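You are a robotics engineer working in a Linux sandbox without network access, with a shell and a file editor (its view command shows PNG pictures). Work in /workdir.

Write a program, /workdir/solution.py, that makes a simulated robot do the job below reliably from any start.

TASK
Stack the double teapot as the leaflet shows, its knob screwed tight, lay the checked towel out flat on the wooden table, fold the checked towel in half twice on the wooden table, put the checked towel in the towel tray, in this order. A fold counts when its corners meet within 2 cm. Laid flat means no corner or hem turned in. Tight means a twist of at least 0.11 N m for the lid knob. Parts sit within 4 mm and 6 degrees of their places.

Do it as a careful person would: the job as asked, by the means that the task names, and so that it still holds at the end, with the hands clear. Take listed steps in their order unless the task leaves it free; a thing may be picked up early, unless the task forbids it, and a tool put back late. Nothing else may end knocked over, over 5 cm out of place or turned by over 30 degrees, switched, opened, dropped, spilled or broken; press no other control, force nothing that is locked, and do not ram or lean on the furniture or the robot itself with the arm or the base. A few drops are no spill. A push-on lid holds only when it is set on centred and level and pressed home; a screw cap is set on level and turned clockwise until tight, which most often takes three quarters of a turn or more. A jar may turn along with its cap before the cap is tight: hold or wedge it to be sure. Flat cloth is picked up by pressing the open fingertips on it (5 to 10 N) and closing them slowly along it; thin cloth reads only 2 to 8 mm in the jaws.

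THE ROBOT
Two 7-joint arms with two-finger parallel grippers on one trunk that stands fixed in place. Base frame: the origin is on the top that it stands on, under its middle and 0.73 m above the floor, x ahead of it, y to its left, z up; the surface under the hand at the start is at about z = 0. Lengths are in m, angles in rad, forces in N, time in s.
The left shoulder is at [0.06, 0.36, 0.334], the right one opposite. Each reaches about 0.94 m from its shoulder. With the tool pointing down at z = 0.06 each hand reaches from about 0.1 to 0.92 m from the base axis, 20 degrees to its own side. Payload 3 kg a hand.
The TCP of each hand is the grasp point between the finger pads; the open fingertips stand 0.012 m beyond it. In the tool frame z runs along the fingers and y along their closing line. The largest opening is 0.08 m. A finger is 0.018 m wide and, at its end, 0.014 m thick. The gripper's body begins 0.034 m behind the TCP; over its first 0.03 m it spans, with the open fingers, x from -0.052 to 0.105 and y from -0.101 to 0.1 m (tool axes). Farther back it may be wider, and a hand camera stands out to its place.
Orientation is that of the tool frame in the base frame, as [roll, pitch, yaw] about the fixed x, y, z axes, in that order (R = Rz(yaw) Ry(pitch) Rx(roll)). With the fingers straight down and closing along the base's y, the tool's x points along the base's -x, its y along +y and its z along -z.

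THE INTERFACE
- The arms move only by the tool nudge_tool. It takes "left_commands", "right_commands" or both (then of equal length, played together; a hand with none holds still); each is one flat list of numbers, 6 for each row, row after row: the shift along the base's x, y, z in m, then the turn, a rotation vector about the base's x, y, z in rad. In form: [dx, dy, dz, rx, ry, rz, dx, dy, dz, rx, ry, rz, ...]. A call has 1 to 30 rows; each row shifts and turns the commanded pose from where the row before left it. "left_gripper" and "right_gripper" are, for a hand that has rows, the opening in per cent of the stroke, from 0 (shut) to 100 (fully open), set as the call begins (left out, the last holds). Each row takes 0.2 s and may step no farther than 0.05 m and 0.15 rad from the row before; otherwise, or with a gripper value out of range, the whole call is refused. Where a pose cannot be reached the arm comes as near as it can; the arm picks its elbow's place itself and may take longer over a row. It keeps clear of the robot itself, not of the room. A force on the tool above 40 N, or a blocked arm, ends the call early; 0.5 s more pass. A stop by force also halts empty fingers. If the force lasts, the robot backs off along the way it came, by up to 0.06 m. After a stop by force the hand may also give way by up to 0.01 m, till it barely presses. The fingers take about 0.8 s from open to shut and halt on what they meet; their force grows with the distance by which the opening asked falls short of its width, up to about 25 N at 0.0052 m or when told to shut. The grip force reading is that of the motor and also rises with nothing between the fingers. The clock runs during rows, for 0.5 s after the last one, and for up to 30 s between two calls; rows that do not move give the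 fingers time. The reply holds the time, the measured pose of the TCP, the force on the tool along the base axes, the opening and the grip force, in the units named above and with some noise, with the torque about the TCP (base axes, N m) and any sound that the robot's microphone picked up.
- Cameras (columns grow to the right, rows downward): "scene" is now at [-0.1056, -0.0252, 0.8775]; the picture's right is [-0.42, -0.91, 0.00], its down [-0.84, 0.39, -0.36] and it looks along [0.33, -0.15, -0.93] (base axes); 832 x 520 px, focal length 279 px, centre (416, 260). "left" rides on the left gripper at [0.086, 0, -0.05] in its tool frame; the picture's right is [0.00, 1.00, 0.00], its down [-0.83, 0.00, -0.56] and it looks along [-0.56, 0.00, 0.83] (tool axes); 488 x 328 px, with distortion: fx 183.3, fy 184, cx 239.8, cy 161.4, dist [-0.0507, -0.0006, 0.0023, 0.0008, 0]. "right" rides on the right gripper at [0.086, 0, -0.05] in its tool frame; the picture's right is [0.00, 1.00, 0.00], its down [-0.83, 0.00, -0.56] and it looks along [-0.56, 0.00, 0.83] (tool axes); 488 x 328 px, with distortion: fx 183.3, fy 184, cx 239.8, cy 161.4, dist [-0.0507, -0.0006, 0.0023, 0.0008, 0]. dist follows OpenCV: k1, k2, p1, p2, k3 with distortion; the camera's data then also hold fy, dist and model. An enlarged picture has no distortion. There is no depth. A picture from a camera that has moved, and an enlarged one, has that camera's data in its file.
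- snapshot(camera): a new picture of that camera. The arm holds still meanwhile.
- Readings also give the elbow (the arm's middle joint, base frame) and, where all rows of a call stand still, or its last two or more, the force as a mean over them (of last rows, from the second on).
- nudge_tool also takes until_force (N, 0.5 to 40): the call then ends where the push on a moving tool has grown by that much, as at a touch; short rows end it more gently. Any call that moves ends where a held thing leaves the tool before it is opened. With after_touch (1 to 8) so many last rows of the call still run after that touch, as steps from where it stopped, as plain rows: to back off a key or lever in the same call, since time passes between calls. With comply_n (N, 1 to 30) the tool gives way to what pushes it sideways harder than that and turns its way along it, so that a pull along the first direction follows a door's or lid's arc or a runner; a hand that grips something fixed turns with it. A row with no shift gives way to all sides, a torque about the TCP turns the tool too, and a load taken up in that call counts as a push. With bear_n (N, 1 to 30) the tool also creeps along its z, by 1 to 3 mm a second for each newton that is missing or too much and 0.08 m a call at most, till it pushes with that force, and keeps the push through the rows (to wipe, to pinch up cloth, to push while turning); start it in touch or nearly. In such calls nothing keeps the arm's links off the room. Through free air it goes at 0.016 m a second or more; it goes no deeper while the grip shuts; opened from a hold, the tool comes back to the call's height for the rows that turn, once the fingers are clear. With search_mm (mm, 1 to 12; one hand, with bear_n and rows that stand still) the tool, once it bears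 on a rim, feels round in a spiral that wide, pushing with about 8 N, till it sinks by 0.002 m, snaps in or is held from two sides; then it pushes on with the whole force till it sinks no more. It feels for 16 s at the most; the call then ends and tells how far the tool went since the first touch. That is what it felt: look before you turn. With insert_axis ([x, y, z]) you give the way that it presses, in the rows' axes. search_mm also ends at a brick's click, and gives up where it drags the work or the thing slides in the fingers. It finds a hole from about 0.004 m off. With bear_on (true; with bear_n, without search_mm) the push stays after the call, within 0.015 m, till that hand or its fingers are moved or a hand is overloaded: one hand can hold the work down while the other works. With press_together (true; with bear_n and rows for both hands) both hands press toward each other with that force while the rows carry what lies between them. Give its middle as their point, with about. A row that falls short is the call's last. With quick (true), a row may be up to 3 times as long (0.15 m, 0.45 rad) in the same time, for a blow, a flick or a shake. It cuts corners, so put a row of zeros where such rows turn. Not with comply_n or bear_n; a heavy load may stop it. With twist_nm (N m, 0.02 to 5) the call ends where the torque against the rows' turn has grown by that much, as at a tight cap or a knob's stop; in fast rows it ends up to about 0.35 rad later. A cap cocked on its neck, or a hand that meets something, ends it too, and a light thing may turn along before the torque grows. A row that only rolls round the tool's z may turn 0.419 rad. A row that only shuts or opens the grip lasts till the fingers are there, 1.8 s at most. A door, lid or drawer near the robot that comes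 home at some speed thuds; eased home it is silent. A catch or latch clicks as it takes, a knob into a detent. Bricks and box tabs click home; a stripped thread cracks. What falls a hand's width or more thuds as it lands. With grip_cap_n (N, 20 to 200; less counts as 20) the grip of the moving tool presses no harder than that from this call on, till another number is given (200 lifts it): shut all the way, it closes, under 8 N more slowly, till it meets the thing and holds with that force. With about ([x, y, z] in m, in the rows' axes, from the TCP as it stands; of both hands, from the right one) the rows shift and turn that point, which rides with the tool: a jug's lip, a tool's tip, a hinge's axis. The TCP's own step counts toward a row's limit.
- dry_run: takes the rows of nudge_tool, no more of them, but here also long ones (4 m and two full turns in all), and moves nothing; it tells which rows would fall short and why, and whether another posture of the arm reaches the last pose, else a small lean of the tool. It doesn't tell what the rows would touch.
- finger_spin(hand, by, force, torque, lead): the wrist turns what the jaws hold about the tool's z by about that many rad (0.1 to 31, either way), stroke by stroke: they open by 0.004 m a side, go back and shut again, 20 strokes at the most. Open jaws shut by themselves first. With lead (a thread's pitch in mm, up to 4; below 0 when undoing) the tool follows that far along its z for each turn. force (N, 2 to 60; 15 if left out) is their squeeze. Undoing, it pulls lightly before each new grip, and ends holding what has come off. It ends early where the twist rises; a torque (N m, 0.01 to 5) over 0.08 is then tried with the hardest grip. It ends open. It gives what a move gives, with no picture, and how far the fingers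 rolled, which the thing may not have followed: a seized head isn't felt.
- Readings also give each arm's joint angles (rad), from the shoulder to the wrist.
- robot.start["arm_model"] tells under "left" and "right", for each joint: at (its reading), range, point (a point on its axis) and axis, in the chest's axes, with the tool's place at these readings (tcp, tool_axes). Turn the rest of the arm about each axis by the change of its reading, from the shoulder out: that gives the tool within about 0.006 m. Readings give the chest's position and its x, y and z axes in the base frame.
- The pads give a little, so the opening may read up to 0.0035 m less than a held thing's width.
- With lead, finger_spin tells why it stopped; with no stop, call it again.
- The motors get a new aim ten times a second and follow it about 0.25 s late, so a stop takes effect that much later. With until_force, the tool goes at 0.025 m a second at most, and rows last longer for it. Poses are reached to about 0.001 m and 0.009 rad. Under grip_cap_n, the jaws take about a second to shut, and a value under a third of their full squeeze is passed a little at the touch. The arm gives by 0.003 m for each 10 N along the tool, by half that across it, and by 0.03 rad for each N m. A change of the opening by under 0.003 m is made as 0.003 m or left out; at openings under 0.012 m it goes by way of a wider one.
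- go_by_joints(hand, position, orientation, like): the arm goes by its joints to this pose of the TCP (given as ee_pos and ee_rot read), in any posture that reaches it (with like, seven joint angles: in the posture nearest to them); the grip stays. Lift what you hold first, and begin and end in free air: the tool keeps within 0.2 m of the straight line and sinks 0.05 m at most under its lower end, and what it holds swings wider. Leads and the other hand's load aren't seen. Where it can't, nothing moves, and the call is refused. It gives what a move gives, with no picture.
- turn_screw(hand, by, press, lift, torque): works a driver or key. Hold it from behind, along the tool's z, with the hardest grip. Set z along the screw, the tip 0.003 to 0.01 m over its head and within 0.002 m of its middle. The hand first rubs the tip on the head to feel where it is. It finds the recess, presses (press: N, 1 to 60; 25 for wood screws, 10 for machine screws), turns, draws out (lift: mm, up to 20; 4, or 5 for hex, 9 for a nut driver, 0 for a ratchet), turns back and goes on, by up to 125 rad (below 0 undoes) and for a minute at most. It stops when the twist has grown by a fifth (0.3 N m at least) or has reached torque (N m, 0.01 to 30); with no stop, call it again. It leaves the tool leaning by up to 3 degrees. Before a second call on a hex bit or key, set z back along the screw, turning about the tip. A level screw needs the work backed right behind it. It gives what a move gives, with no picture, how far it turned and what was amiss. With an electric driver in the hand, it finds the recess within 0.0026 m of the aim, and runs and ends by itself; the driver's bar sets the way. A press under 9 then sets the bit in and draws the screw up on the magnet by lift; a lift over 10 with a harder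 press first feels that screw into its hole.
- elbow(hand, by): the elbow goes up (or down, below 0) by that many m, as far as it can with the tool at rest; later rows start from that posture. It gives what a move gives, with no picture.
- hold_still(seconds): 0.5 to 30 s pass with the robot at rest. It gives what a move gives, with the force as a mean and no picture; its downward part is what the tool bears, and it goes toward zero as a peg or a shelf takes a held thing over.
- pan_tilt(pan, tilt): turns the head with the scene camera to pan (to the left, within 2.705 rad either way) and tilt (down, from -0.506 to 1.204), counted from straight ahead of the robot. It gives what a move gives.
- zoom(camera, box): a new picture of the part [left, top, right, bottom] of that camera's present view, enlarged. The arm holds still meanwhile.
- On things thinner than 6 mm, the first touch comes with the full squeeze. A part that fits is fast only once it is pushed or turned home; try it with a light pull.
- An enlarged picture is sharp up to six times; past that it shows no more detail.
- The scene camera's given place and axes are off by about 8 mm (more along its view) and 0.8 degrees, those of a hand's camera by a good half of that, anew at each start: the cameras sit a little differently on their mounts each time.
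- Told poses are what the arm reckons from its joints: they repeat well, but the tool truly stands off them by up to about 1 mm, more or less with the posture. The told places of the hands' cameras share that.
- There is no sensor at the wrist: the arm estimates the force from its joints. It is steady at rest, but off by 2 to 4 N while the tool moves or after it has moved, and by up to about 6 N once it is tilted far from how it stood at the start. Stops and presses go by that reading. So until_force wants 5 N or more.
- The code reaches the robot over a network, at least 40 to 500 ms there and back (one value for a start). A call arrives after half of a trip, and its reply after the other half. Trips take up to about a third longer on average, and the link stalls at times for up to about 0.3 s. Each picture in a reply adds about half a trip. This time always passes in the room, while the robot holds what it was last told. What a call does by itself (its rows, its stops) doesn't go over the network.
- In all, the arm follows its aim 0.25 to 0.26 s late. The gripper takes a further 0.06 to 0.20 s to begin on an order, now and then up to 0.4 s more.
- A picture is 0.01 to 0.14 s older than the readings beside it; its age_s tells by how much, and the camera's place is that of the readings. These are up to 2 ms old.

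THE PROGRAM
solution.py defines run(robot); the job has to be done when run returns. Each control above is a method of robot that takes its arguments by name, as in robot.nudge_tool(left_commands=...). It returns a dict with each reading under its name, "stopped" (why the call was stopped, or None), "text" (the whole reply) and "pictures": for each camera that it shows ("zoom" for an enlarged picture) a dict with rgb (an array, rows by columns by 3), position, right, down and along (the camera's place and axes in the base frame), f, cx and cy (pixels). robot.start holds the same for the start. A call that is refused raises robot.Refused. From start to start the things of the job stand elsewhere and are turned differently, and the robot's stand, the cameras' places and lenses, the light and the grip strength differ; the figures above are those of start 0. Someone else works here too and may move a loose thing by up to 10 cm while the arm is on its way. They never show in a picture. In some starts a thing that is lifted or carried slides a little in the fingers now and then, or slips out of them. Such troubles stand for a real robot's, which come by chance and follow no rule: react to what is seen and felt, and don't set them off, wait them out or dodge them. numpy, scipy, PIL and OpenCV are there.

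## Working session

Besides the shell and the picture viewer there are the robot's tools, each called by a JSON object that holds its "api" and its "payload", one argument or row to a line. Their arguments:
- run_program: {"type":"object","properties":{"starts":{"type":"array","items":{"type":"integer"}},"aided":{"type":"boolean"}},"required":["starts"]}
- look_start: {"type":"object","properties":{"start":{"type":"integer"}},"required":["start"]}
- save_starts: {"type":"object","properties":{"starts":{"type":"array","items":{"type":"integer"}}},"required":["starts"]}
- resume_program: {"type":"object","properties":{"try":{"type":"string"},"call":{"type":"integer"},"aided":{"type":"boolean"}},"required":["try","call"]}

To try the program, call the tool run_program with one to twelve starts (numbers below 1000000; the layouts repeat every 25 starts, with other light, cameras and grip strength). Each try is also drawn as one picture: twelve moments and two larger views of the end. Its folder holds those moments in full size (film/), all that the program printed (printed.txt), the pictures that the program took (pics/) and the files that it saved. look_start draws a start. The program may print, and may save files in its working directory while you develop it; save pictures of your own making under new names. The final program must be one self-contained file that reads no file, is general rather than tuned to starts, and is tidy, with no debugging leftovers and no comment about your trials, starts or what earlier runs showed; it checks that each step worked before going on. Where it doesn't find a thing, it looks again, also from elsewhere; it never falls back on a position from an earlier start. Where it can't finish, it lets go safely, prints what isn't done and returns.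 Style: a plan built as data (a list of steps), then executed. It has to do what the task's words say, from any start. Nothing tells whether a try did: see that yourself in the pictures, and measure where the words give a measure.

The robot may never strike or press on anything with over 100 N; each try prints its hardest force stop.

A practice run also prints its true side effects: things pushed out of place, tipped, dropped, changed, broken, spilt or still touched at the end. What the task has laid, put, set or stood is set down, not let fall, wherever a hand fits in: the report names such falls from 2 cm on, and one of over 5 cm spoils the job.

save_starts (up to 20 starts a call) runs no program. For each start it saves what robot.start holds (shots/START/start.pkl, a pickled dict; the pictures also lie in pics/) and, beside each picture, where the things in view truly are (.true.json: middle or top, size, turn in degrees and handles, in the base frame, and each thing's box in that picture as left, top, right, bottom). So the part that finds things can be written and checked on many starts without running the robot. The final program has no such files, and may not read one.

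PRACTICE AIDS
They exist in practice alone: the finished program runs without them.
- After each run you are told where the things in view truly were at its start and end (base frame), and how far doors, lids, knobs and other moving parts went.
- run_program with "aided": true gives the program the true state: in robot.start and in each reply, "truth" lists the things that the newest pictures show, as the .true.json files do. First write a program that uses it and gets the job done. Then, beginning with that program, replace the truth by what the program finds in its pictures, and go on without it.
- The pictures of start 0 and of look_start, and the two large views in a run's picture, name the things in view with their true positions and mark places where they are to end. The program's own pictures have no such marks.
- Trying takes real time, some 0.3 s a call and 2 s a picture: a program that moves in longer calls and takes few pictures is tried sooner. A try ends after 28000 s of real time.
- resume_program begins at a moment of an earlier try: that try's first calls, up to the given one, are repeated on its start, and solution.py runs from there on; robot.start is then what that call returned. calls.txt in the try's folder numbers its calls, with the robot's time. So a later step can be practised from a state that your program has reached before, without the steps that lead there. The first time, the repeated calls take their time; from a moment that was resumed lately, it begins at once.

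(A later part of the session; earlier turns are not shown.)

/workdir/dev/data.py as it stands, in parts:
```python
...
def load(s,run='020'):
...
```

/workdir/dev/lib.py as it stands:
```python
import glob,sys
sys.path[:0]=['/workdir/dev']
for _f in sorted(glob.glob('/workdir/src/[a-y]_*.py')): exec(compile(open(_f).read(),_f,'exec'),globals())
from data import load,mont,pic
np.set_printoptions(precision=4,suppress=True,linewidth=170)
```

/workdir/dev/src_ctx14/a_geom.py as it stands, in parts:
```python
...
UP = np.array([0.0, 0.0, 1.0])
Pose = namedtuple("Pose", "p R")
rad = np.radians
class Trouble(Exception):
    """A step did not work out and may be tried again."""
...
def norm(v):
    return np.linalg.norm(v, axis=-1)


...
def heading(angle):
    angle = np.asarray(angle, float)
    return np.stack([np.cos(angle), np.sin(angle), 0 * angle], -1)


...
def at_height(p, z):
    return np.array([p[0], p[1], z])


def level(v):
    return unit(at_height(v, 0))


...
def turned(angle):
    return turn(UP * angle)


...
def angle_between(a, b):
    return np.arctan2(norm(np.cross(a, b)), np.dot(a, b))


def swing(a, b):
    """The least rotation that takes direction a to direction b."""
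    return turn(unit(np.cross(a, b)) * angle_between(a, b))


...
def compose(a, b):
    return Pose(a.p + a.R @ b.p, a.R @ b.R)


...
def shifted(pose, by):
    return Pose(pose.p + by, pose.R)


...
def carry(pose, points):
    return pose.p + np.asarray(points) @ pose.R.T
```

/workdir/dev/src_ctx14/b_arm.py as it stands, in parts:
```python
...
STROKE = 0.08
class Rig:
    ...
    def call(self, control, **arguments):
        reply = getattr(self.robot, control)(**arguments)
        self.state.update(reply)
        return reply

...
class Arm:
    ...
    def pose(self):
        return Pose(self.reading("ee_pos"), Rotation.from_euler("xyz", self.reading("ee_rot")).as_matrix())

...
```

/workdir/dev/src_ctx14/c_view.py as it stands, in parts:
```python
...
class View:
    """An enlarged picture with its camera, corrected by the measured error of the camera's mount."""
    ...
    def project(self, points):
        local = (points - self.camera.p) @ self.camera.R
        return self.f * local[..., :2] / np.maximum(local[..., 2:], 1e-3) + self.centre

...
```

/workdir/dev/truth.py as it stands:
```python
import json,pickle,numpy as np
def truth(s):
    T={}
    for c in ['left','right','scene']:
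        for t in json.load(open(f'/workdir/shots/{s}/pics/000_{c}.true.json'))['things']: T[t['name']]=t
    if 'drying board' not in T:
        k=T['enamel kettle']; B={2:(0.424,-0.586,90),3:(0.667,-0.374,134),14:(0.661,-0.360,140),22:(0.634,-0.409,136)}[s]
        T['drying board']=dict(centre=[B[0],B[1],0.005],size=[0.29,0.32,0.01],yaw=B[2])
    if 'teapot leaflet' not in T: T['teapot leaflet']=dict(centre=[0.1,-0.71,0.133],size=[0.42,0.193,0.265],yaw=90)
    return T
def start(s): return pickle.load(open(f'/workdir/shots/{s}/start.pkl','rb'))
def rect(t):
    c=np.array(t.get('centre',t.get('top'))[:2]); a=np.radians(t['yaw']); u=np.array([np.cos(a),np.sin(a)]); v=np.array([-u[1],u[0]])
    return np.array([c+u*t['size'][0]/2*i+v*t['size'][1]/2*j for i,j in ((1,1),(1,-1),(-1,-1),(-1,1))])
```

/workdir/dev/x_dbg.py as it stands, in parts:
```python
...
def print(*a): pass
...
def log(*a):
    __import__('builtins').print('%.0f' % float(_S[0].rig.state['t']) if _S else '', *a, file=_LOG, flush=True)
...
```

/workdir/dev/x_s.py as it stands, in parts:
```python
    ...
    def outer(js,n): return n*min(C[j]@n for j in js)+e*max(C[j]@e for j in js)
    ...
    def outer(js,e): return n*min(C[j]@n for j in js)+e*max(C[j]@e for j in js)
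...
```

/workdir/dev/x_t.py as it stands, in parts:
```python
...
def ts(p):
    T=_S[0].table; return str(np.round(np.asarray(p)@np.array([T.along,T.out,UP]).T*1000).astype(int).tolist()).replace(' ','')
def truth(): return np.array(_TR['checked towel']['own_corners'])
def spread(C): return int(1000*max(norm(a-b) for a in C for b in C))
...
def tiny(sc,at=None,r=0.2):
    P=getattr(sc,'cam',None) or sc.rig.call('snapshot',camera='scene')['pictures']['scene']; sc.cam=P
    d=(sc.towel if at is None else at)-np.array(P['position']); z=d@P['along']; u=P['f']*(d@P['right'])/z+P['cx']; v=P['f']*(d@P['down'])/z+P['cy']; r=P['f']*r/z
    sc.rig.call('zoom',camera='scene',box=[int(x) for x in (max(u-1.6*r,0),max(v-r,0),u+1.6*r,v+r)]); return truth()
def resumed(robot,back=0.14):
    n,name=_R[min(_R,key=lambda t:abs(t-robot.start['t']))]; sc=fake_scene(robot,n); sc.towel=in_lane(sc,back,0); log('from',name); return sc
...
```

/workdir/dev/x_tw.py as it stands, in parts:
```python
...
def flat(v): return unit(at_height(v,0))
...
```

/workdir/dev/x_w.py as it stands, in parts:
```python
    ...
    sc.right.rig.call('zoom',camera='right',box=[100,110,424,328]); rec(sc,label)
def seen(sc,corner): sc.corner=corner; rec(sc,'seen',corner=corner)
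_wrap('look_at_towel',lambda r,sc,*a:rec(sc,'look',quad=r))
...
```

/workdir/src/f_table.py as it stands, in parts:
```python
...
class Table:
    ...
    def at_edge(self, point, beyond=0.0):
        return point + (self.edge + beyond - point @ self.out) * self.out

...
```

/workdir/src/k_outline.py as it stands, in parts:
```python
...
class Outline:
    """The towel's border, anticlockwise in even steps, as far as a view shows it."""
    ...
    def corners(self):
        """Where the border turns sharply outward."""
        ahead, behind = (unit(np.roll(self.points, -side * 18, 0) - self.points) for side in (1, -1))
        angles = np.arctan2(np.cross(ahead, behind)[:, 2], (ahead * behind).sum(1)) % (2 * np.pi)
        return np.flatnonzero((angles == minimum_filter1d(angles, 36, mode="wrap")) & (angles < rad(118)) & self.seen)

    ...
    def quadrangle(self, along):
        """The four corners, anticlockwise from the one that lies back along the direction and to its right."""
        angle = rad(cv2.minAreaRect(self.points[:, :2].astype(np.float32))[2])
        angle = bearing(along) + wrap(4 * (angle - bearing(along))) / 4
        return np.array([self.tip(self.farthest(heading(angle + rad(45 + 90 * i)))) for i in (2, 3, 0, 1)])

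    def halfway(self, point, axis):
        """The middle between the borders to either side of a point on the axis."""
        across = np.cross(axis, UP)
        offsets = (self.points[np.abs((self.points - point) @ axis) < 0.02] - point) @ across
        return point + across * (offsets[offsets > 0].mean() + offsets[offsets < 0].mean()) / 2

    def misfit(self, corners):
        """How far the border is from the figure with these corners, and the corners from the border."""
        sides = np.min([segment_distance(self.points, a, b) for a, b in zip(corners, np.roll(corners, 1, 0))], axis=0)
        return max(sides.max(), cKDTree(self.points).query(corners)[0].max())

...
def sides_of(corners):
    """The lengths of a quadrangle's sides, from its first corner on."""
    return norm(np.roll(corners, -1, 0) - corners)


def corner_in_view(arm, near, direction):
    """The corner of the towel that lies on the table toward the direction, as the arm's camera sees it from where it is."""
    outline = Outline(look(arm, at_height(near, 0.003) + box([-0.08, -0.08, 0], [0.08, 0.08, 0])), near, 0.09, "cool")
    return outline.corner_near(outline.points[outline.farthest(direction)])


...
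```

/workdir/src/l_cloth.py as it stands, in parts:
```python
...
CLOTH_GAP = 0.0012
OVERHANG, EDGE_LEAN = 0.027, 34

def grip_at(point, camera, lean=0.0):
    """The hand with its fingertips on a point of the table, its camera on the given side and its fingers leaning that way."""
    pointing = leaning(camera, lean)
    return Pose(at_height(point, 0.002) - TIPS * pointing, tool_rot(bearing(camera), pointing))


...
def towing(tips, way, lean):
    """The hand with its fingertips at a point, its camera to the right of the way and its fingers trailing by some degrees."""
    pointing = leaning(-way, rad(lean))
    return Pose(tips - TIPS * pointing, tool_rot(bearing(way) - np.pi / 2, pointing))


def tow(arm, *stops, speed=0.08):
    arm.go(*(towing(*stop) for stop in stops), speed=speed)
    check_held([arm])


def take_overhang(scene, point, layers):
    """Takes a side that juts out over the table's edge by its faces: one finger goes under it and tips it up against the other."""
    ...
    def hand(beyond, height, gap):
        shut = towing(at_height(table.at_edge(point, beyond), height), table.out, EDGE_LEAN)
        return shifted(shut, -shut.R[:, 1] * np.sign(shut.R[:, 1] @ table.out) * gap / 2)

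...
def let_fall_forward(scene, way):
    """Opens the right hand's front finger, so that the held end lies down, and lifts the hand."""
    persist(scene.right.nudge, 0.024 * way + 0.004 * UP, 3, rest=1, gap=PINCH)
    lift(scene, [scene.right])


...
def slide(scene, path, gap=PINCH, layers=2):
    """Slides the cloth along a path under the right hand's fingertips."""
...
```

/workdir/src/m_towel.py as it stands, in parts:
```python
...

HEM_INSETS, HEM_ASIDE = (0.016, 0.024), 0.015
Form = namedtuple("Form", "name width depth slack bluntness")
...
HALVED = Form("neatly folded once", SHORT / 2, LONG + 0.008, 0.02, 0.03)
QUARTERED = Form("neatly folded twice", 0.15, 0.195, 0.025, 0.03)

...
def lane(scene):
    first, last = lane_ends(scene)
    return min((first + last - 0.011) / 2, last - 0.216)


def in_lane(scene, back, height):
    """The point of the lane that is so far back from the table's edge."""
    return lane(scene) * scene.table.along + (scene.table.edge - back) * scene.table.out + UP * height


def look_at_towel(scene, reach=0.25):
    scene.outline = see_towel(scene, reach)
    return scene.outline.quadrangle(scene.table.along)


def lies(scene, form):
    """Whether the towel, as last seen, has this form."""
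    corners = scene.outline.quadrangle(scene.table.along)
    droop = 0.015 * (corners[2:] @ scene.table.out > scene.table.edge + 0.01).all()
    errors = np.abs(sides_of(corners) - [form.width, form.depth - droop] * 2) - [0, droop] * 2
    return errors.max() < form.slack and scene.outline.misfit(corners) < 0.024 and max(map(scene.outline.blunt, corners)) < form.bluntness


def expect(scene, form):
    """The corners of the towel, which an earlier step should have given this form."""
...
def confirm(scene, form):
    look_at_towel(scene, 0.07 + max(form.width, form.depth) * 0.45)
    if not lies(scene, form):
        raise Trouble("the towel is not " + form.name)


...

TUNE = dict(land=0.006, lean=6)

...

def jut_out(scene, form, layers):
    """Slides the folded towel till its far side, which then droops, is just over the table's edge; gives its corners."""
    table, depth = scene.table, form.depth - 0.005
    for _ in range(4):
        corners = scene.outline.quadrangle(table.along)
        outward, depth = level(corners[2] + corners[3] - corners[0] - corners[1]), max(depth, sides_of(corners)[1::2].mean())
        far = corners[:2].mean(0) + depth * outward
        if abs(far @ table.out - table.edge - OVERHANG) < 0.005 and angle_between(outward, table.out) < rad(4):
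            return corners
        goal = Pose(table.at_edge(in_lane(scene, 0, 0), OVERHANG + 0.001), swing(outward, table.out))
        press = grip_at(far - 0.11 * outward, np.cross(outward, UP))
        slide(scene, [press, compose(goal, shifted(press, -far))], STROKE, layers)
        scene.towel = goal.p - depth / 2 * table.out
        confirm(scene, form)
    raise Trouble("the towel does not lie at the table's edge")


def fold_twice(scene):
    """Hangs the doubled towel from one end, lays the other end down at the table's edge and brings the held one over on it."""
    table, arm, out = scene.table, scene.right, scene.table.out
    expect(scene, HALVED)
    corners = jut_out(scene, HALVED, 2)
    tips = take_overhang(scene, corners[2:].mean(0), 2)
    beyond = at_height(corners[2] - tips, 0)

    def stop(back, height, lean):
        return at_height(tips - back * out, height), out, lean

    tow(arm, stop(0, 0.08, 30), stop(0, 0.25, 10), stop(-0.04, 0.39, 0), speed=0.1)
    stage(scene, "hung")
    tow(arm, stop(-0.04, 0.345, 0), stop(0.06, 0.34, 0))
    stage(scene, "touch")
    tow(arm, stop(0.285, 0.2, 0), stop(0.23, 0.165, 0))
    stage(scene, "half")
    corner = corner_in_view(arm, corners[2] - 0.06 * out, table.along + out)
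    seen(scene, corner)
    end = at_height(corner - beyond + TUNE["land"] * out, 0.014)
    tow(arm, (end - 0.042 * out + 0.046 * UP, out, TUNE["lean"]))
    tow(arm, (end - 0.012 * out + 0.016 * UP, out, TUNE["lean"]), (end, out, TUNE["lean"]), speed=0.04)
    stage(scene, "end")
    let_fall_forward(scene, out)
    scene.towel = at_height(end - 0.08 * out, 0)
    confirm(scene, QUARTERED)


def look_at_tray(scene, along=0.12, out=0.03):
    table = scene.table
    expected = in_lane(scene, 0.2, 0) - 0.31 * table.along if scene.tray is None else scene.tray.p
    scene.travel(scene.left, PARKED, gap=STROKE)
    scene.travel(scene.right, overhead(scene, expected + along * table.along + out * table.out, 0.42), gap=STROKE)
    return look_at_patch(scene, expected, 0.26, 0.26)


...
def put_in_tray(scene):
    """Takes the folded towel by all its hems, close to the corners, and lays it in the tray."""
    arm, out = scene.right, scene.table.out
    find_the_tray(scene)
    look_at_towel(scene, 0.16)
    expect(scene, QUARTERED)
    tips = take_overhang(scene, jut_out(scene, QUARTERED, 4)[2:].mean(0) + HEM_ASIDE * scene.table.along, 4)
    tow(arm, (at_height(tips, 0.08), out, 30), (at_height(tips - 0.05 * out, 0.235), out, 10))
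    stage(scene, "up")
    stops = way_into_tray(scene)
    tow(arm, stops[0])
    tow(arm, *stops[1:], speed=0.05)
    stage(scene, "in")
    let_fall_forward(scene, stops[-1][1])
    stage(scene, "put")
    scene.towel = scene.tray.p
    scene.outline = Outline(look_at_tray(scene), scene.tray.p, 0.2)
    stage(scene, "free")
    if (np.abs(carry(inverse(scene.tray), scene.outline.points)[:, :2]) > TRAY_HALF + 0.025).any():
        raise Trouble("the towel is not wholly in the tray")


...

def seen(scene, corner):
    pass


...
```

View /workdir/pics/m0.png

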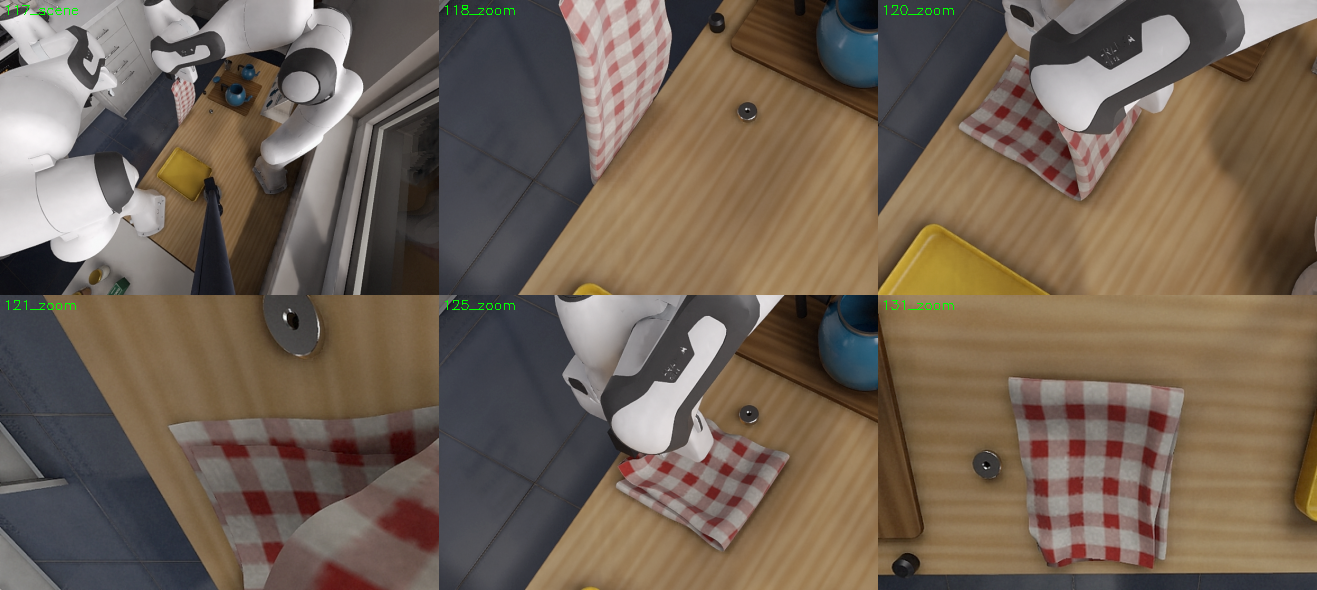

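```bash
cd /workdir
python - <<'E'
import re
p='src/l_cloth.py'; s=open(p).read()
s=s.replace("shut = towing(at_height(table.at_edge(point, beyond), height), table.out, EDGE_LEAN)","shut = towing(at_height(table.at_edge(point, beyond), height), -table.out, -EDGE_LEAN)")
open(p,'w').write(s)
p='src/m_towel.py'; s=open(p).read()
old=s[s.index("    beyond = at_height(corners[2] - tips, 0)"):s.index("    stage(scene, \"hung\")")]
new='''    beyond = at_height(corners[2] - tips, 0)
    beyond -= 2 * (beyond @ table.along) * table.along

    def stop(back, height, lean):
        return at_height(tips - back * out, height), out, lean

    tow(arm, (at_height(tips, 0.08), -out, -30), (at_height(tips, 0.25), -out, -10), (at_height(tips + 0.02 * out, 0.43), -out, 0), speed=0.1)
    stage(scene, "lifted")
    tow(arm, stop(-0.04, 0.43, 0))
'''
s=s.replace(old,new)
s=s.replace("corner_in_view(arm, corners[2] - 0.06 * out, table.along + out)","corner_in_view(arm, tips + beyond - 0.06 * out, out - table.along)")
open(p,'w').write(s)
E
cat > dev/x_sc.py <<'E'
def stage(sc,label):
    if label=='closing' or label[:4]=='at e': return
    if label[:4] in('held',): sc.right.rig.call('zoom',camera='right',box=[60,81,428,328]); C=truth()
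    else: C=tiny(sc,at=sc.right.pose.p*[1,1,0],r=0.2)
    log(label,spread(C),ts(C-C[2]*[1,1,0]),'c2',ts(C[2]),'tcp',ts(sc.right.pose.p),'g%.1f c%d'%(1000*sc.right.gap,_N[0]))
def seen(sc,corner): log('corner',ts(corner))
E
./mx dev/x_w.py dev/x_sc.py
```

```text
(no output)
```

{"api": "resume_program", "payload": {
  "try": "139_start5",
  "call": 56,
  "aided": true
}}

```text
start 5: the program crashed; ended at 202 s after 41 calls; force stops 0; side effects: none; picture: runs/142_start5/film.png
truly, at the start (base frame, m): enamel kettle middle [0.559, -0.315, 0.06], turned 45.0 degrees; enamel teapot middle [0.733, -0.476, 0.045], turned 49.0 degrees; tea strainer middle [0.85, -0.352, 0.032], turned -153.0 degrees; teapot lid middle [0.762, -0.23, 0.026], turned 89.0 degrees; knob collar middle [0.516, -0.124, 0.004], turned 52.0 degrees; lid knob middle [0.677, -0.117, 0.01], turned -78.0 degrees; checked towel middle [0.387, -0.03, 0.01], its own corners [[0.573, -0.005, 0.001], [0.36, 0.169, 0.001], [0.385, -0.038, 0.012], [0.399, -0.235, 0.002]], 60% lying open; wooden table top [0.265, -0.251, 0.0], turned 135.0 degrees; towel tray top [0.156, 0.129, 0.004], turned 133.0 degrees; teapot leaflet middle [0.49, -0.661, 0.133], turned 138.0 degrees; drying board middle [0.622, -0.339, 0.005], turned 135.0 degrees
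truly, at the end (base frame, m): enamel kettle middle [0.559, -0.315, 0.06], turned 45.0 degrees; enamel teapot middle [0.733, -0.476, 0.045], turned 49.0 degrees; tea strainer middle [0.85, -0.352, 0.032], turned -153.0 degrees; teapot lid middle [0.762, -0.23, 0.026], turned 89.0 degrees; knob collar middle [0.516, -0.124, 0.004], turned 52.0 degrees; lid knob middle [0.677, -0.117, 0.01], turned -78.0 degrees; checked towel middle [0.436, -0.013, 0.005], its own corners [[0.459, 0.112, 0.006], [0.448, 0.084, 0.001], [0.451, 0.096, 0.001], [0.448, 0.113, 0.006]], 30% lying open; wooden table top [0.265, -0.251, 0.0], turned 135.0 degrees; towel tray top [0.156, 0.129, 0.004], turned 133.0 degrees; towel tray middle [0.156, 0.129, 0.015], turned 133.0 degrees
Traceback (most recent call last):
  File "solution.py", line 2162, in run
    sc=resumed(robot,0.21); fold_twice(sc)
                            ~~~~~~~~~~^^^^
  File "solution.py", line 1859, in fold_twice
    confirm(scene, QUARTERED)
    ~~~~~~~^^^^^^^^^^^^^^^^^^
  File "solution.py", line 1707, in confirm
    raise Trouble("the towel is not " + form.name)
<run_path>.Trouble: the towel is not neatly folded twice
```

```bash
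cd /workdir; cat runs/142*/log.txt; C=3 dev/last 6 0.8 142
```

```text
123 from 139:5:56
125   see 0.0600 [145 410 140 396] mis 21 c3 F1 [-5,12,0] [1,13,0] e412
138   slide [-13,48,0]
143   see 0.0595 [144 398 135 403] mis 22 c12 F1 [-4,13,-3] [1,13,0] e412
160 held 2 403 [[-11,403,18],[1,13,1],[0,0,1],[-7,396,8]] c2 [408,40,1] tcp [327,417,20] g2.9 c23
167 lifted 402 [[-41,69,445],[-7,1,59],[0,0,51],[-39,69,433]] c2 [397,418,51] tcp [327,431,442] g2.8 c26
174 hung 402 [[30,-76,445],[8,-6,59],[0,0,51],[29,-76,430]] c2 [262,472,51] tcp [328,451,442] g2.8 c28
178 touch 407 [[45,-133,354],[6,-6,-20],[0,0,-29],[45,-131,336]] c2 [253,427,-29] tcp [327,350,352] g2.8 c30
185 half 311 [[44,-252,179],[5,-11,1],[0,0,1],[39,-248,158]] c2 [251,378,1] tcp [328,180,177] g2.8 c32
185 corner [251,382,0]
192 end 34 [[1,10,28],[5,-11,1],[0,0,1],[-13,2,22]] c2 [252,383,1] tcp [318,366,27] g2.8 c36
201   see 0.0327 [171 208 117 212] mis 24 c41 F2 30 [[-6,17,6],[6,-11,1],[0,0,1],[-14,10,6]] z25
```

View /workdir/pics/m0.png

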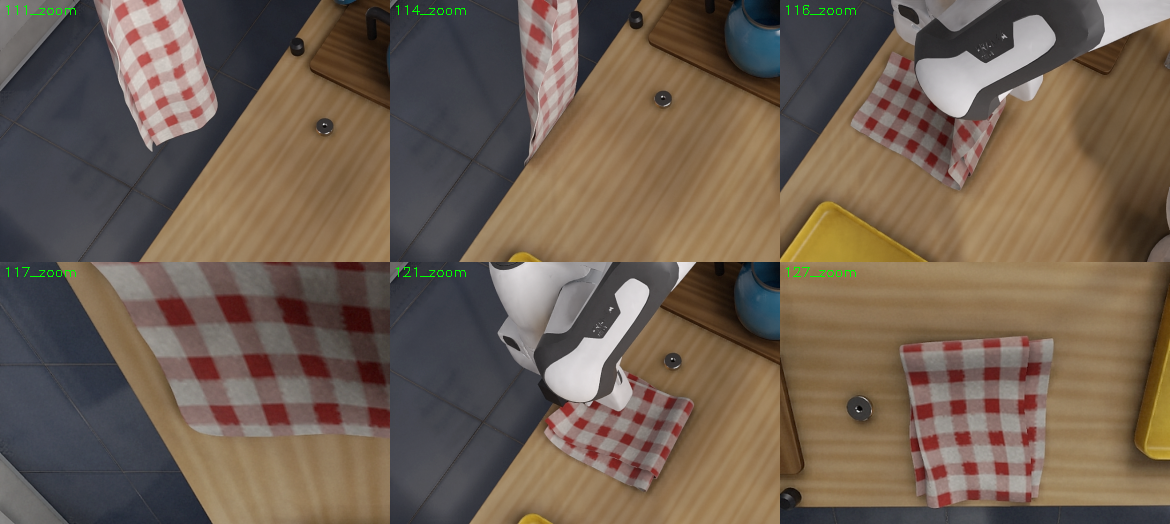

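```bash
cd /workdir; sed -n '/def at_edge/,/^$/p;/def measure_edge/,/^$/p' src/f_table.py; python - <<'E'
p='src/k_outline.py'; s=open(p).read()
old=s[s.index("    def halfway("):s.index("    def misfit(")]
new='''    def flanks(self, point, axis):
        """The border to the right and to the left of a point on the axis."""
        across = np.cross(axis, UP)
        offsets = (self.points[np.abs((self.points - point) @ axis) < 0.012] - point) @ across
        if not (offsets.size and offsets.min() < 0 < offsets.max()):
            raise Trouble("the towel is no longer where it was")
        return point + np.outer([np.median(offsets[offsets > 0]), np.median(offsets[offsets < 0])], across)

'''
s=s.replace(old,new); open(p,'w').write(s)
p='src/m_towel.py'; s=open(p).read()
old=s[s.index("def jut_out("):s.index("def look_at_tray(")]
new='''def jut_out(scene, form, layers):
    """Slides the folded towel till its far side is just over the table's edge; gives that side's right and left corner."""
    table, out = scene.table, scene.table.out
    for _ in range(5):
        corners = expect(scene, form)
        far, outward = corners[2:].mean(0), level(corners[2] + corners[3] - corners[0] - corners[1])
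        ready = far @ out < table.edge - 0.005 and angle_between(outward, out) < rad(6)
        goal = Pose(in_lane(scene, -OVERHANG if ready else 0.025, 0), swing(outward, out))
        press = grip_at(far - 0.11 * outward, np.cross(outward, UP))
        slide(scene, [press, compose(goal, shifted(press, -far))], STROKE, layers)
        corners = carry(goal, corners - far)
        scene.towel = corners.mean(0)
        lag = (look_at_towel(scene, 0.07 + 0.45 * form.depth) - corners)[:2].mean(0) @ out
        if ready and abs(lag) < 0.006:
            return scene.outline.flanks(in_lane(scene, 0.018, 0), out) + np.outer(corners[2:] @ out + lag - table.edge + 0.018, out)
    raise Trouble("the towel does not lie at the table's edge")


def hang(scene, tips, height, back):
    """Lifts the held side till the towel hangs, and turns it about: the cloth curls toward its underside, which must end on top to lie flat."""
    arm, out = scene.right, scene.table.out
    top = at_height(tips - back * out, height)
    tow(arm, (at_height(tips, 0.08), -out, -30), (at_height(tips, height / 2), -out, -10), (top, -out, 0), speed=0.1)
    tow(arm, (top, out, 0))
    stage(scene, "hung")


def fold_twice(scene):
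    """Hangs the doubled towel from one end, lays the other end down at the table's edge and brings the held one over on it."""
    table, arm, out = scene.table, scene.right, scene.table.out
    ends = jut_out(scene, HALVED, 2)
    tips = take_overhang(scene, ends.mean(0), 2)
    beyond = turned(np.pi) @ (ends[0] - tips) + 2 * ((ends[0] - tips) @ out) * out

    def stop(back, height):
        return at_height(tips - back * out, height), out, 0

    hang(scene, tips, 0.42, -0.04)
    tow(arm, stop(-0.04, 0.345), stop(0.06, 0.34), stop(0.285, 0.2), stop(0.23, 0.165))
    stage(scene, "half")
    corner = corner_in_view(arm, tips + beyond - 0.06 * out, out - table.along)
    seen(scene, corner, beyond)
    end = at_height(corner - beyond + TUNE["land"] * out, 0.014)
    tow(arm, (end - 0.042 * out + 0.046 * UP, out, TUNE["lean"]))
    tow(arm, (end - 0.012 * out + 0.016 * UP, out, TUNE["lean"]), (end, out, TUNE["lean"]), speed=0.04)
    stage(scene, "end")
    let_fall_forward(scene, out)
    scene.towel = at_height(end - 0.08 * out, 0)
    confirm(scene, QUARTERED)


'''
s=s.replace(old,new)
s=s.replace("TUNE = dict(land=0.006, lean=6)","TUNE = dict(land=-0.004, lean=6)")
s=s.replace("def seen(scene, corner):","def seen(scene, corner, beyond):")
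s=s.replace('''    expect(scene, QUARTERED)
    tips = take_overhang(scene, jut_out(scene, QUARTERED, 4)[2:].mean(0) + HEM_ASIDE * scene.table.along, 4)
    tow(arm, (at_height(tips, 0.08), out, 30), (at_height(tips - 0.05 * out, 0.235), out, 10))
    stage(scene, "up")
''','''    tips = take_overhang(scene, jut_out(scene, QUARTERED, 4).mean(0) - HEM_ASIDE * scene.table.along, 4)
    hang(scene, tips, 0.235, 0.03)
''')
s=s.replace("(0.016, 0.024), 0.015","(0.016, 0.024), 0.022")
s=s.replace('Form("neatly folded twice", 0.15, 0.195, 0.025, 0.03)','Form("neatly folded twice", 0.15, 0.2, 0.04, 0.03)')
s=s.replace('''    droop = 0.015 * (corners[2:] @ scene.table.out > scene.table.edge + 0.01).all()
    errors = np.abs(sides_of(corners) - [form.width, form.depth - droop] * 2) - [0, droop] * 2
''','''    errors = np.abs(sides_of(corners) - [form.width, form.depth] * 2)
''')
open(p,'w').write(s)
E
sed -i "s/def seen(sc,corner): log('corner',ts(corner))/def seen(sc,corner,b): log('corner',ts(corner),ts(b))/" dev/x_sc.py
sed -i "s/def seen(sc,corner): sc.corner=corner; rec(sc,'seen',corner=corner)/def seen(sc,corner,b): sc.corner=corner; rec(sc,'seen',corner=corner,beyond=b)/" dev/x_w.py
cat > dev/x_e.py <<'E'
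def run(robot):
    sc=resumed(robot,0.21); fold_twice(sc); log('PACKET c%d'%_N[0]); put_in_tray(sc)
E
./mx dev/x_w.py dev/x_sc.py
```

```text
    def at_edge(self, point, beyond=0.0):
        return point + (self.edge + beyond - point @ self.out) * self.out

    def measure_edge(self, view, point):
        """Measures the edge more finely to either side of the point, if the view shows it there."""
        steps, found = np.arange(-0.025, 0.025, 0.0005), []
        for side in (-1, 1):
            points = self.at_edge(point) + side * np.arange(0.11, 0.19, 0.005)[:, None, None] * self.along + steps[:, None] * self.out
            wood = view.paint("wood", points)
            clear = view.sees(points).all(1) & wood[:, :5].all(1) & ~wood[:, -5:].any(1)
            if clear.sum() > 3:
                found.append(np.median(steps[wood[clear].sum(1)]))
        self.edge += np.mean(found or 0)
```

{"api": "resume_program", "payload": {
  "try": "139_start5",
  "call": 56,
  "aided": true
}}

```text
start 5: the program crashed; ended at 214 s after 48 calls; force stops 0; side effects: none; picture: runs/143_start5/film.png
truly, at the start (base frame, m): enamel kettle middle [0.559, -0.315, 0.06], turned 45.0 degrees; enamel teapot middle [0.733, -0.476, 0.045], turned 49.0 degrees; tea strainer middle [0.85, -0.352, 0.032], turned -153.0 degrees; teapot lid middle [0.762, -0.23, 0.026], turned 89.0 degrees; knob collar middle [0.516, -0.124, 0.004], turned 52.0 degrees; lid knob middle [0.677, -0.117, 0.01], turned -78.0 degrees; checked towel middle [0.387, -0.03, 0.01], its own corners [[0.573, -0.005, 0.001], [0.36, 0.169, 0.001], [0.385, -0.038, 0.012], [0.399, -0.235, 0.002]], 60% lying open; wooden table top [0.265, -0.251, 0.0], turned 135.0 degrees; towel tray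 top [0.156, 0.129, 0.004], turned 133.0 degrees; teapot leaflet middle [0.49, -0.661, 0.133], turned 138.0 degrees; drying board middle [0.622, -0.339, 0.005], turned 135.0 degrees
truly, at the end (base frame, m): enamel kettle middle [0.559, -0.315, 0.06], turned 45.0 degrees; enamel teapot middle [0.733, -0.476, 0.045], turned 49.0 degrees; tea strainer middle [0.85, -0.352, 0.032], turned -153.0 degrees; teapot lid middle [0.762, -0.23, 0.026], turned 89.0 degrees; knob collar middle [0.516, -0.124, 0.004], turned 52.0 degrees; lid knob middle [0.677, -0.117, 0.01], turned -78.0 degrees; checked towel middle [0.406, -0.069, 0.002], its own corners [[0.598, 0.028, -0.008], [0.318, -0.249, 0.001], [0.308, -0.256, 0.001], [0.593, 0.016, -0.005]], 54% lying open; wooden table top [0.265, -0.251, 0.0], turned 135.0 degrees; towel tray top [0.156, 0.129, 0.004], turned 133.0 degrees
Traceback (most recent call last):
  File "solution.py", line 2164, in run
    sc=resumed(robot,0.21); fold_twice(sc); log('PACKET c%d'%_N[0]); put_in_tray(sc)
                            ~~~~~~~~~~^^^^
  File "solution.py", line 1845, in fold_twice
    ends = jut_out(scene, HALVED, 2)
  File "solution.py", line 1830, in jut_out
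    raise Trouble("the towel does not lie at the table's edge")
<run_path>.Trouble: the towel does not lie at the table's edge
```

```bash
cd /workdir; cat runs/143*/log.txt; C=4 dev/last 12 0.65 143
```

```text
123 from 139:5:56
125   see 0.0600 [145 410 140 396] mis 21 c3 F1 [-5,12,0] [1,13,0] e412
138   slide [-13,47,0]
143   see 0.0599 [145 403 143 407] mis 21 c12 F1 [-5,13,-2] [1,13,0] e413
156   slide [1,-47,0]
161   see 0.0592 [145 396 139 397] mis 19 c21 F1 [-4,13,0] [0,13,0] e413
174   slide [-4,51,0]
178   see 0.0597 [145 401 141 405] mis 20 c30 F1 [-5,13,-2] [1,13,0] e413
191   slide [3,-45,0]
196   see 0.0594 [144 398 141 393] mis 20 c39 F1 [-5,12,-1] [1,13,0] e413
209   slide [-1,51,0]
214   see 0.0594 [145 395 140 403] mis 18 c48 F1 [-5,12,-3] [2,12,0] e412
```

```bash
cd /workdir; cat dev/ol; ls runs/143*/pics/*.png | tail -14 | xargs -n1 basename | tr '\n' ' '; sed -n '/^def look_at_patch/,/^$/p;/^def look(/,/^$/p;/^def overhead/,/^$/p' src/*.py; sed -n '/def paint/,/^$/p' src/c_view.py; grep -n "cloth\|\"cool\"\|check" src/c_view.py
```

```text
#!/usr/bin/env python
# ol RUN start:call ... : outlines drawn on pictures
import sys; sys.path.insert(0,'/workdir/dev')
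from t_corner import *
from truth import truth
M={int(f.split('start')[1].split('/')[0]):json.load(open(f)) for f in sorted(glob.glob('/workdir/runs/*/mount.json'))}
ims=[]
for a in sys.argv[2:]:
    st,c=map(int,a.split(':')); D=json.load(open('/workdir/runs/%s_start%d/data.json'%(sys.argv[1],st))); d=min([e for v in D.values() for e in v],key=lambda e:abs(e['c']-c))
    f=rad(truth(st%25)['wooden table']['yaw']-90); out,along=heading(f),heading(f-np.pi/2); C=np.array(d['C'])/1000@np.array([along,out,UP])
    P=picture(sys.argv[1],st,c); v=View(P,np.array(M[st][0]),np.array(M[st][1])); o=Outline(v,C.mean(0),0.35); im=P['rgb'].copy(); im=np.clip(im*(110/im.mean()),0,255).astype(np.uint8)
    for p in v.project(o.points+UP*0.003): im[int(p[1]+.5)%im.shape[0],int(p[0]+.5)%im.shape[1]]=(0,255,0)
    for p in v.project(o.quadrangle(along)+UP*0.003): cv2.circle(im,tuple(int(x+.5) for x in p),2,(0,0,255),-1)
    for p in v.project(C): cv2.circle(im,tuple(int(x+.5) for x in p),1,(255,255,0),-1)
    ims.append(im[:,60:-60]); print(a,[int(1000*o.blunt(q)) for q in o.quadrangle(along)])
cv2.imwrite('/workdir/pics/m0.png',np.hstack(ims)[...,::-1])
078_zoom.png 081_zoom.png 084_zoom.png 092_zoom.png 095_zoom.png 103_zoom.png 106_zoom.png 114_zoom.png 116_zoom.png 125_zoom.png 127_zoom.png 135_zoom.png def look(arm, points=None):
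    """An enlarged picture of the points, or of all in sight, by the arm's camera."""
    pixels = np.array([[0, 0], [488, 328]]) if points is None else np.clip(hand_pixels(arm.pose, points), 0, [488, 328])
    middle, size = (pixels.min(0) + pixels.max(0)) / 2, np.ptp(pixels, axis=0)
    half = np.array([244, 164]) * np.clip(max(size / [488, 328]), 1 / 6, 1)
    middle = np.clip(middle, half, [488, 328] - half)
    frame = [int(round(v)) for v in np.r_[middle - half, middle + half]]
    picture = arm.rig.call("zoom", camera=arm.name, box=frame)["pictures"]["zoom"]
    if arm.wood is None:
        arm.wood = wood_hue(picture["rgb"])
    view = View(picture, arm.mount, arm.wood)
    for low, high in hand_boxes(arm.gap)[:4]:
        view.hide(carry(arm.pose, box(low, high)), 4)
    return view

def overhead(scene, point, height=0.44):
    """A pose of the right hand from which its camera looks nearly straight down on the point."""
    out = scene.table.out
    return within_reach(scene.right, Pose(at_height(point - 0.03 * out, height), tool_rot(scene.table.facing + np.pi, unit(-UP - 0.2 * out))))

def look_at_patch(scene, middle, along=0.185, out=0.125):
    return look(scene.right, at_height(middle, 0) + box([-along, -out, 0], [along, out, 0]) @ [scene.table.along, scene.table.out, UP])

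    def paint(self, colour, points):
        """At which of the points a colour shows."""
        return sample(self.colours[colour] * self.clear, self.project(points)) > 0.5

50:    cloth = (blue > 0.6 * white) & (blue < white + 0.1 + 0.2 * np.maximum(red, 0)) & (red > -0.5 * white - 0.09) & (level > 0.2)
51:    cloth |= (red > 0.2) & (blue > 0.22 * white) & (blue < white + 0.3) & (level > 0.15)
53:                   yellow=(blue <= -0.5) & (red < 0.18), cloth=cloth, check=cloth & (blue > 0.8 * white) & (red > 0.13 - 0.5 * white))
```

```bash
cd /workdir; cat dev/t_corner.py | head -20; cat > dev/rq <<'E'
#!/usr/bin/env python
# rq scale RUN_startN:pic ... : rectified pictures with outline and quadrangle
import sys; sys.path.insert(0,'/workdir/dev')
from t_corner import *
from truth import truth
M={int(f.split('start')[1].split('/')[0]):json.load(open(f)) for f in sorted(glob.glob('/workdir/runs/*/mount.json'))}
ims=[]; cell=float(sys.argv[1])/1000; T0,T1,S0,S1=[float(x)/1000 for x in sys.argv[2].split(',')]
for a in sys.argv[3:]:
    run,st,cs=a.split(':'); st=int(st); w=truth(st%25)['wooden table']; f=rad(w['yaw']-90); out,along=heading(f),heading(f-np.pi/2)
    for c in cs.split(','):
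        base='/workdir/runs/%s_start%d/pics/%03d_zoom'%(run,st,int(c)); P=json.load(open(base+'.json')); P['rgb']=cv2.imread(base+'.png')[...,::-1].copy()
        v=View(P,np.array(M[st][0]),np.array(M[st][1])); 
        al=np.array(P['along']); mid=np.array(P['position'])-al*P['position'][2]/al[2]
        t,s=np.meshgrid(np.arange(T0,T1,cell),np.arange(S1,S0,-cell)); pts=t[...,None]*along+s[...,None]*out+UP*0.003
        uv=v.project(pts).astype(np.float32); im=cv2.remap(P['rgb'],uv[...,0],uv[...,1],cv2.INTER_LINEAR); im=np.clip(im*(110/im[im.sum(2)>0].mean()),0,255).astype(np.uint8)
        px=lambda p:(int((p@along-T0)/cell+.5),int((S1-p@out)/cell+.5))
        try:
            o=Outline(v,(T0+T1)/2*along+(S0+S1)/2*out,0.3); q=o.quadrangle(along)
            for p in o.points: cv2.circle(im,px(p),0,(0,255,0),-1)
            for p in q: cv2.circle(im,px(p),2,(0,0,255),-1)
            print(st,c,np.round(1000*q@np.array([along,out]).T).astype(int).tolist())
        except Trouble as e: print(e)
        ims.append(im)
cv2.imwrite('/workdir/pics/m0.png',np.hstack(ims)[...,::-1])
E
chmod +x dev/rq; dev/rq 1 225,445,-45,465 143:5:81,92,103,114,135
```

```text
from lib import *
import json,glob
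def picture(run,st,call):
    d='/workdir/runs/%s_start%d'%(run,st); zs=[int(l.split()[0]) for l in open(d+'/calls.txt') if l.split()[-1]=='zoom']; P=sorted(glob.glob(d+'/pics/*_zoom.png'))[-len(zs):]
    f=P[zs.index(call)]; j=json.load(open(f[:-3]+'json')); j['rgb']=cv2.imread(f)[...,::-1].copy(); return j
if __name__=='__main__':
    M={int(f.split('start')[1].split('/')[0]):json.load(open(f)) for f in glob.glob('/workdir/runs/*/mount.json')}
    from truth import truth
    for st in (1,4,5,6,8,11,12,13):
        f=rad(truth(st)['wooden table']['yaw']-90); out,along=heading(f),heading(f-np.pi/2)
        for d in json.load(open('/workdir/runs/095_start%d/data.json'%st))['look']:
            C=np.array(d['C'])/1000@np.array([along,out,UP])
            if norm(C[0]-C[1])<0.3: continue
            o=Outline(View(picture('095',st,d['c']),np.array(M[st][0]),np.array(M[st][1])),C.mean(0),0.35); r=[]
            for c in C:
                i=norm(o.points-c).argmin(); legs=[o.points[(i+side*np.arange(14,40))%len(o.points)] for side in (1,-1)]
                (a,u),(b,v)=[(l.mean(0),unit(l[13:].mean(0)-l[:13].mean(0))) for l in legs]; t=a+u*np.cross(b-a,v)[2]/np.cross(u,v)[2]
                r.append('%d/%d'%(1000*norm(o.points-t).min(),1000*norm((t-c)[:2])))
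            print(st,d['c'],*r,int(1000*norm(C[0]-C[3])),d['top'],end=' | ')
        print()
5 81 [[274, -9], [418, -13], [413, 396], [275, 386]]
5 92 [[267, 28], [412, 30], [396, 433], [255, 435]]
5 103 [[269, -10], [414, -5], [403, 391], [264, 386]]
5 114 [[258, 30], [403, 31], [399, 431], [255, 437]]
5 135 [[257, 37], [401, 35], [401, 431], [262, 441]]
```

View /workdir/pics/m0.png

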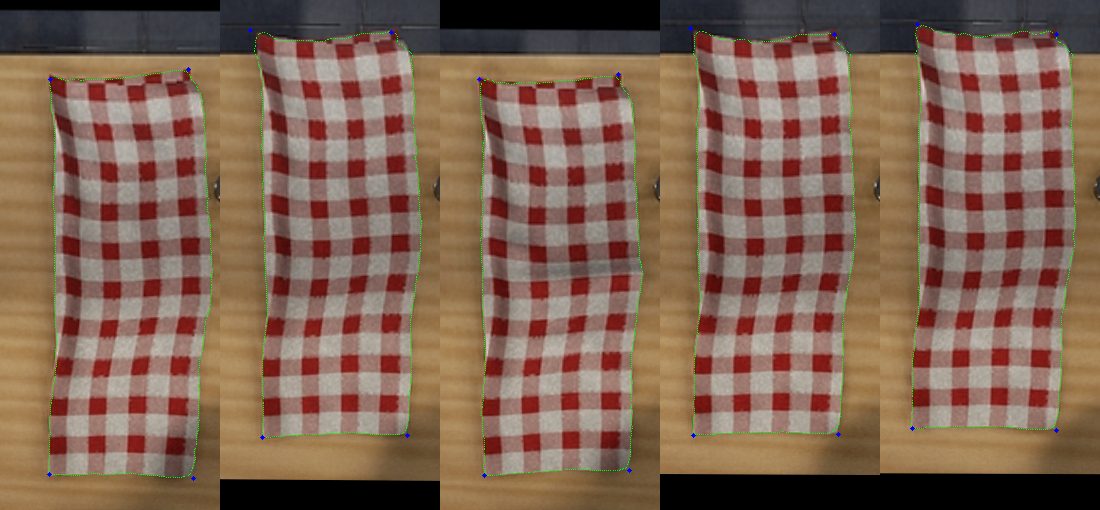

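```bash
cd /workdir; python - <<'E'
p='src/m_towel.py'; s=open(p).read()
old=s[s.index("def jut_out("):s.index("def hang(")]
new='''def jut_out(scene, form, layers):
    """Slides the folded towel till its far side is just over the table's edge; gives that side's right and left end."""
    table, corners = scene.table, expect(scene, form)
    for _ in range(5):
        middle, outward = corners.mean(0), level(corners[2] + corners[3] - corners[0] - corners[1])
        far = scene.outline.flanks(middle, np.cross(UP, outward))[0]
        if abs(far @ table.out - table.edge - OVERHANG) < 0.004 and angle_between(outward, table.out) < rad(4):
            return scene.outline.flanks(far - 0.04 * outward, outward) + 0.04 * outward
        goal = Pose(in_lane(scene, -OVERHANG, 0), swing(outward, table.out))
        press = grip_at(far - 0.11 * outward, np.cross(outward, UP))
        slide(scene, [press, compose(goal, shifted(press, -far))], STROKE, layers)
        scene.towel = carry(goal, middle - far)
        corners = confirm(scene, form)
    raise Trouble("the towel does not lie at the table's edge")


'''
s=s.replace(old,new)
s=s.replace('''    look_at_towel(scene, 0.07 + max(form.width, form.depth) * 0.45)
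    if not lies(scene, form):
        raise Trouble("the towel is not " + form.name)
''','''    corners = look_at_towel(scene, 0.07 + form.depth * 0.45)
    if not lies(scene, form):
        raise Trouble("the towel is not " + form.name)
    return corners
''')
s=s.replace("land=-0.004","land=-0.0155")
open(p,'w').write(s)
p='src/l_cloth.py'; s=open(p).read()
s=s.replace("OVERHANG, EDGE_LEAN = 0.027, 34","OVERHANG, EDGE_LEAN = 0.021, 34"); open(p,'w').write(s)
E
./mx dev/x_w.py dev/x_sc.py
```

```text
(no output)
```

{"api": "resume_program", "payload": {
  "try": "139_start5",
  "call": 56,
  "aided": true
}}

```text
start 5: the program crashed; ended at 211 s after 48 calls; force stops 0; side effects: none; picture: runs/144_start5/film.png
truly, at the start (base frame, m): enamel kettle middle [0.559, -0.315, 0.06], turned 45.0 degrees; enamel teapot middle [0.733, -0.476, 0.045], turned 49.0 degrees; tea strainer middle [0.85, -0.352, 0.032], turned -153.0 degrees; teapot lid middle [0.762, -0.23, 0.026], turned 89.0 degrees; knob collar middle [0.516, -0.124, 0.004], turned 52.0 degrees; lid knob middle [0.677, -0.117, 0.01], turned -78.0 degrees; checked towel middle [0.387, -0.03, 0.01], its own corners [[0.573, -0.005, 0.001], [0.36, 0.169, 0.001], [0.385, -0.038, 0.012], [0.399, -0.235, 0.002]], 60% lying open; wooden table top [0.265, -0.251, 0.0], turned 135.0 degrees; towel tray top [0.156, 0.129, 0.004], turned 133.0 degrees; teapot leaflet middle [0.49, -0.661, 0.133], turned 138.0 degrees; drying board middle [0.622, -0.339, 0.005], turned 135.0 degrees
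truly, at the end (base frame, m): enamel kettle middle [0.559, -0.315, 0.06], turned 45.0 degrees; enamel teapot middle [0.733, -0.476, 0.045], turned 49.0 degrees; tea strainer middle [0.85, -0.352, 0.032], turned -153.0 degrees; teapot lid middle [0.762, -0.23, 0.026], turned 89.0 degrees; knob collar middle [0.516, -0.124, 0.004], turned 52.0 degrees; lid knob middle [0.677, -0.117, 0.01], turned -78.0 degrees; checked towel middle [0.414, -0.06, 0.001], its own corners [[0.595, 0.036, -0.027], [0.332, -0.242, 0.001], [0.322, -0.25, 0.001], [0.591, 0.026, -0.019]], 53% lying open; wooden table top [0.265, -0.251, 0.0], turned 135.0 degrees; towel tray top [0.156, 0.129, 0.004], turned 133.0 degrees
Traceback (most recent call last):
  File "solution.py", line 2163, in run
    sc=resumed(robot,0.21); fold_twice(sc); log('PACKET c%d'%_N[0]); put_in_tray(sc)
                            ~~~~~~~~~~^^^^
  File "solution.py", line 1844, in fold_twice
    ends = jut_out(scene, HALVED, 2)
  File "solution.py", line 1828, in jut_out
    corners = confirm(scene, form)
  File "solution.py", line 1708, in confirm
    raise Trouble("the towel is not " + form.name)
<run_path>.Trouble: the towel is not neatly folded once
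```

```bash
cd /workdir; cat runs/144*/log.txt; C=4 dev/last 12 0.65 144
```

```text
123 from 139:5:56
125   see 0.0600 [144 410 140 397] mis 21 c3 F1 [-5,12,0] [1,13,0] e412
138   slide [-13,46,0]
143   see 0.0601 [145 405 140 407] mis 22 c12 F1 [-6,13,-1] [1,13,0] e413
155   slide [2,8,0]
160   see 0.0595 [146 398 134 405] mis 21 c21 F1 [-5,13,-2] [1,13,0] e413
172   slide [-3,7,0]
176   see 0.0589 [144 384 156 402] mis 10 c30 F1 [-5,12,-4] [1,13,0] e412
188   slide [-8,4,0]
193   see 0.0581 [144 382 154 403] mis 12 c39 F1 [-4,11,-5] [1,13,0] e413
205   slide [-1,8,0]
210   see 0.0569 [144 374 154 394] mis 10 c48 F1 [-4,10,-8] [1,13,0] e413
```

```bash
cd /workdir; python - <<'E'
p='src/m_towel.py'; s=open(p).read()
old=s[s.index("def jut_out("):s.index("def hang(")]
new='''def jut_out(scene, form, layers):
    """Slides the folded towel till its far side is just over the table's edge; gives that side's right and left end."""
    table, out, corners = scene.table, scene.table.out, expect(scene, form)
    for _ in range(5):
        middle, outward = corners.mean(0), level(corners[2] + corners[3] - corners[0] - corners[1])
        far = scene.outline.flanks(middle, np.cross(UP, outward))[0]
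        ready = far @ out < table.edge and angle_between(outward, out) < rad(5)
        aside = np.clip(far @ table.along - lane(scene), -0.02, 0.02) * table.along
        goal = Pose(in_lane(scene, -OVERHANG if ready else 0.03, 0) + aside, swing(outward, out))
        lead = 0.11 if ready or far @ out < goal.p @ out else form.depth - 0.09
        press = grip_at(far - lead * outward, np.cross(outward, UP))
        slide(scene, [press, compose(goal, shifted(press, -far))], STROKE, layers)
        scene.towel = expected = carry(goal, middle - far)
        corners = confirm(scene, form)
        if ready and norm(corners.mean(0) - expected) < 0.014:
            return scene.outline.flanks(goal.p - 0.04 * out, out) + 0.04 * out
    raise Trouble("the towel does not lie at the table's edge")


'''
s=s.replace(old,new)
open(p,'w').write(s)
E
./mx dev/x_w.py dev/x_sc.py
```

```text
(no output)
```

{"api": "resume_program", "payload": {
  "try": "139_start5",
  "call": 56,
  "aided": true
}}

```text
start 5: the program ran to its end; ended at 279 s after 80 calls; force stops 0; side effects: none; picture: runs/145_start5/film.png
truly, at the start (base frame, m): enamel kettle middle [0.559, -0.315, 0.06], turned 45.0 degrees; enamel teapot middle [0.733, -0.476, 0.045], turned 49.0 degrees; tea strainer middle [0.85, -0.352, 0.032], turned -153.0 degrees; teapot lid middle [0.762, -0.23, 0.026], turned 89.0 degrees; knob collar middle [0.516, -0.124, 0.004], turned 52.0 degrees; lid knob middle [0.677, -0.117, 0.01], turned -78.0 degrees; checked towel middle [0.387, -0.03, 0.01], its own corners [[0.573, -0.005, 0.001], [0.36, 0.169, 0.001], [0.385, -0.038, 0.012], [0.399, -0.235, 0.002]], 60% lying open; wooden table top [0.265, -0.251, 0.0], turned 135.0 degrees; towel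 tray top [0.156, 0.129, 0.004], turned 133.0 degrees; teapot leaflet middle [0.49, -0.661, 0.133], turned 138.0 degrees; drying board middle [0.622, -0.339, 0.005], turned 135.0 degrees
truly, at the end (base frame, m): enamel kettle middle [0.559, -0.315, 0.06], turned 45.0 degrees; enamel teapot middle [0.733, -0.476, 0.045], turned 49.0 degrees; tea strainer middle [0.85, -0.352, 0.032], turned -153.0 degrees; teapot lid middle [0.762, -0.23, 0.026], turned 89.0 degrees; knob collar middle [0.516, -0.124, 0.004], turned 52.0 degrees; lid knob middle [0.677, -0.117, 0.01], turned -78.0 degrees; checked towel middle [0.165, 0.122, 0.015], its own corners [[0.274, 0.151, 0.005], [0.266, 0.146, 0.008], [0.283, 0.144, 0.011], [0.2, 0.14, 0.015]], 25% lying open; wooden table top [0.265, -0.251, 0.0], turned 135.0 degrees; towel tray top [0.161, 0.132, 0.004], turned 133.0 degrees; towel tray middle [0.161, 0.132, 0.015], turned 133.0 degrees
```

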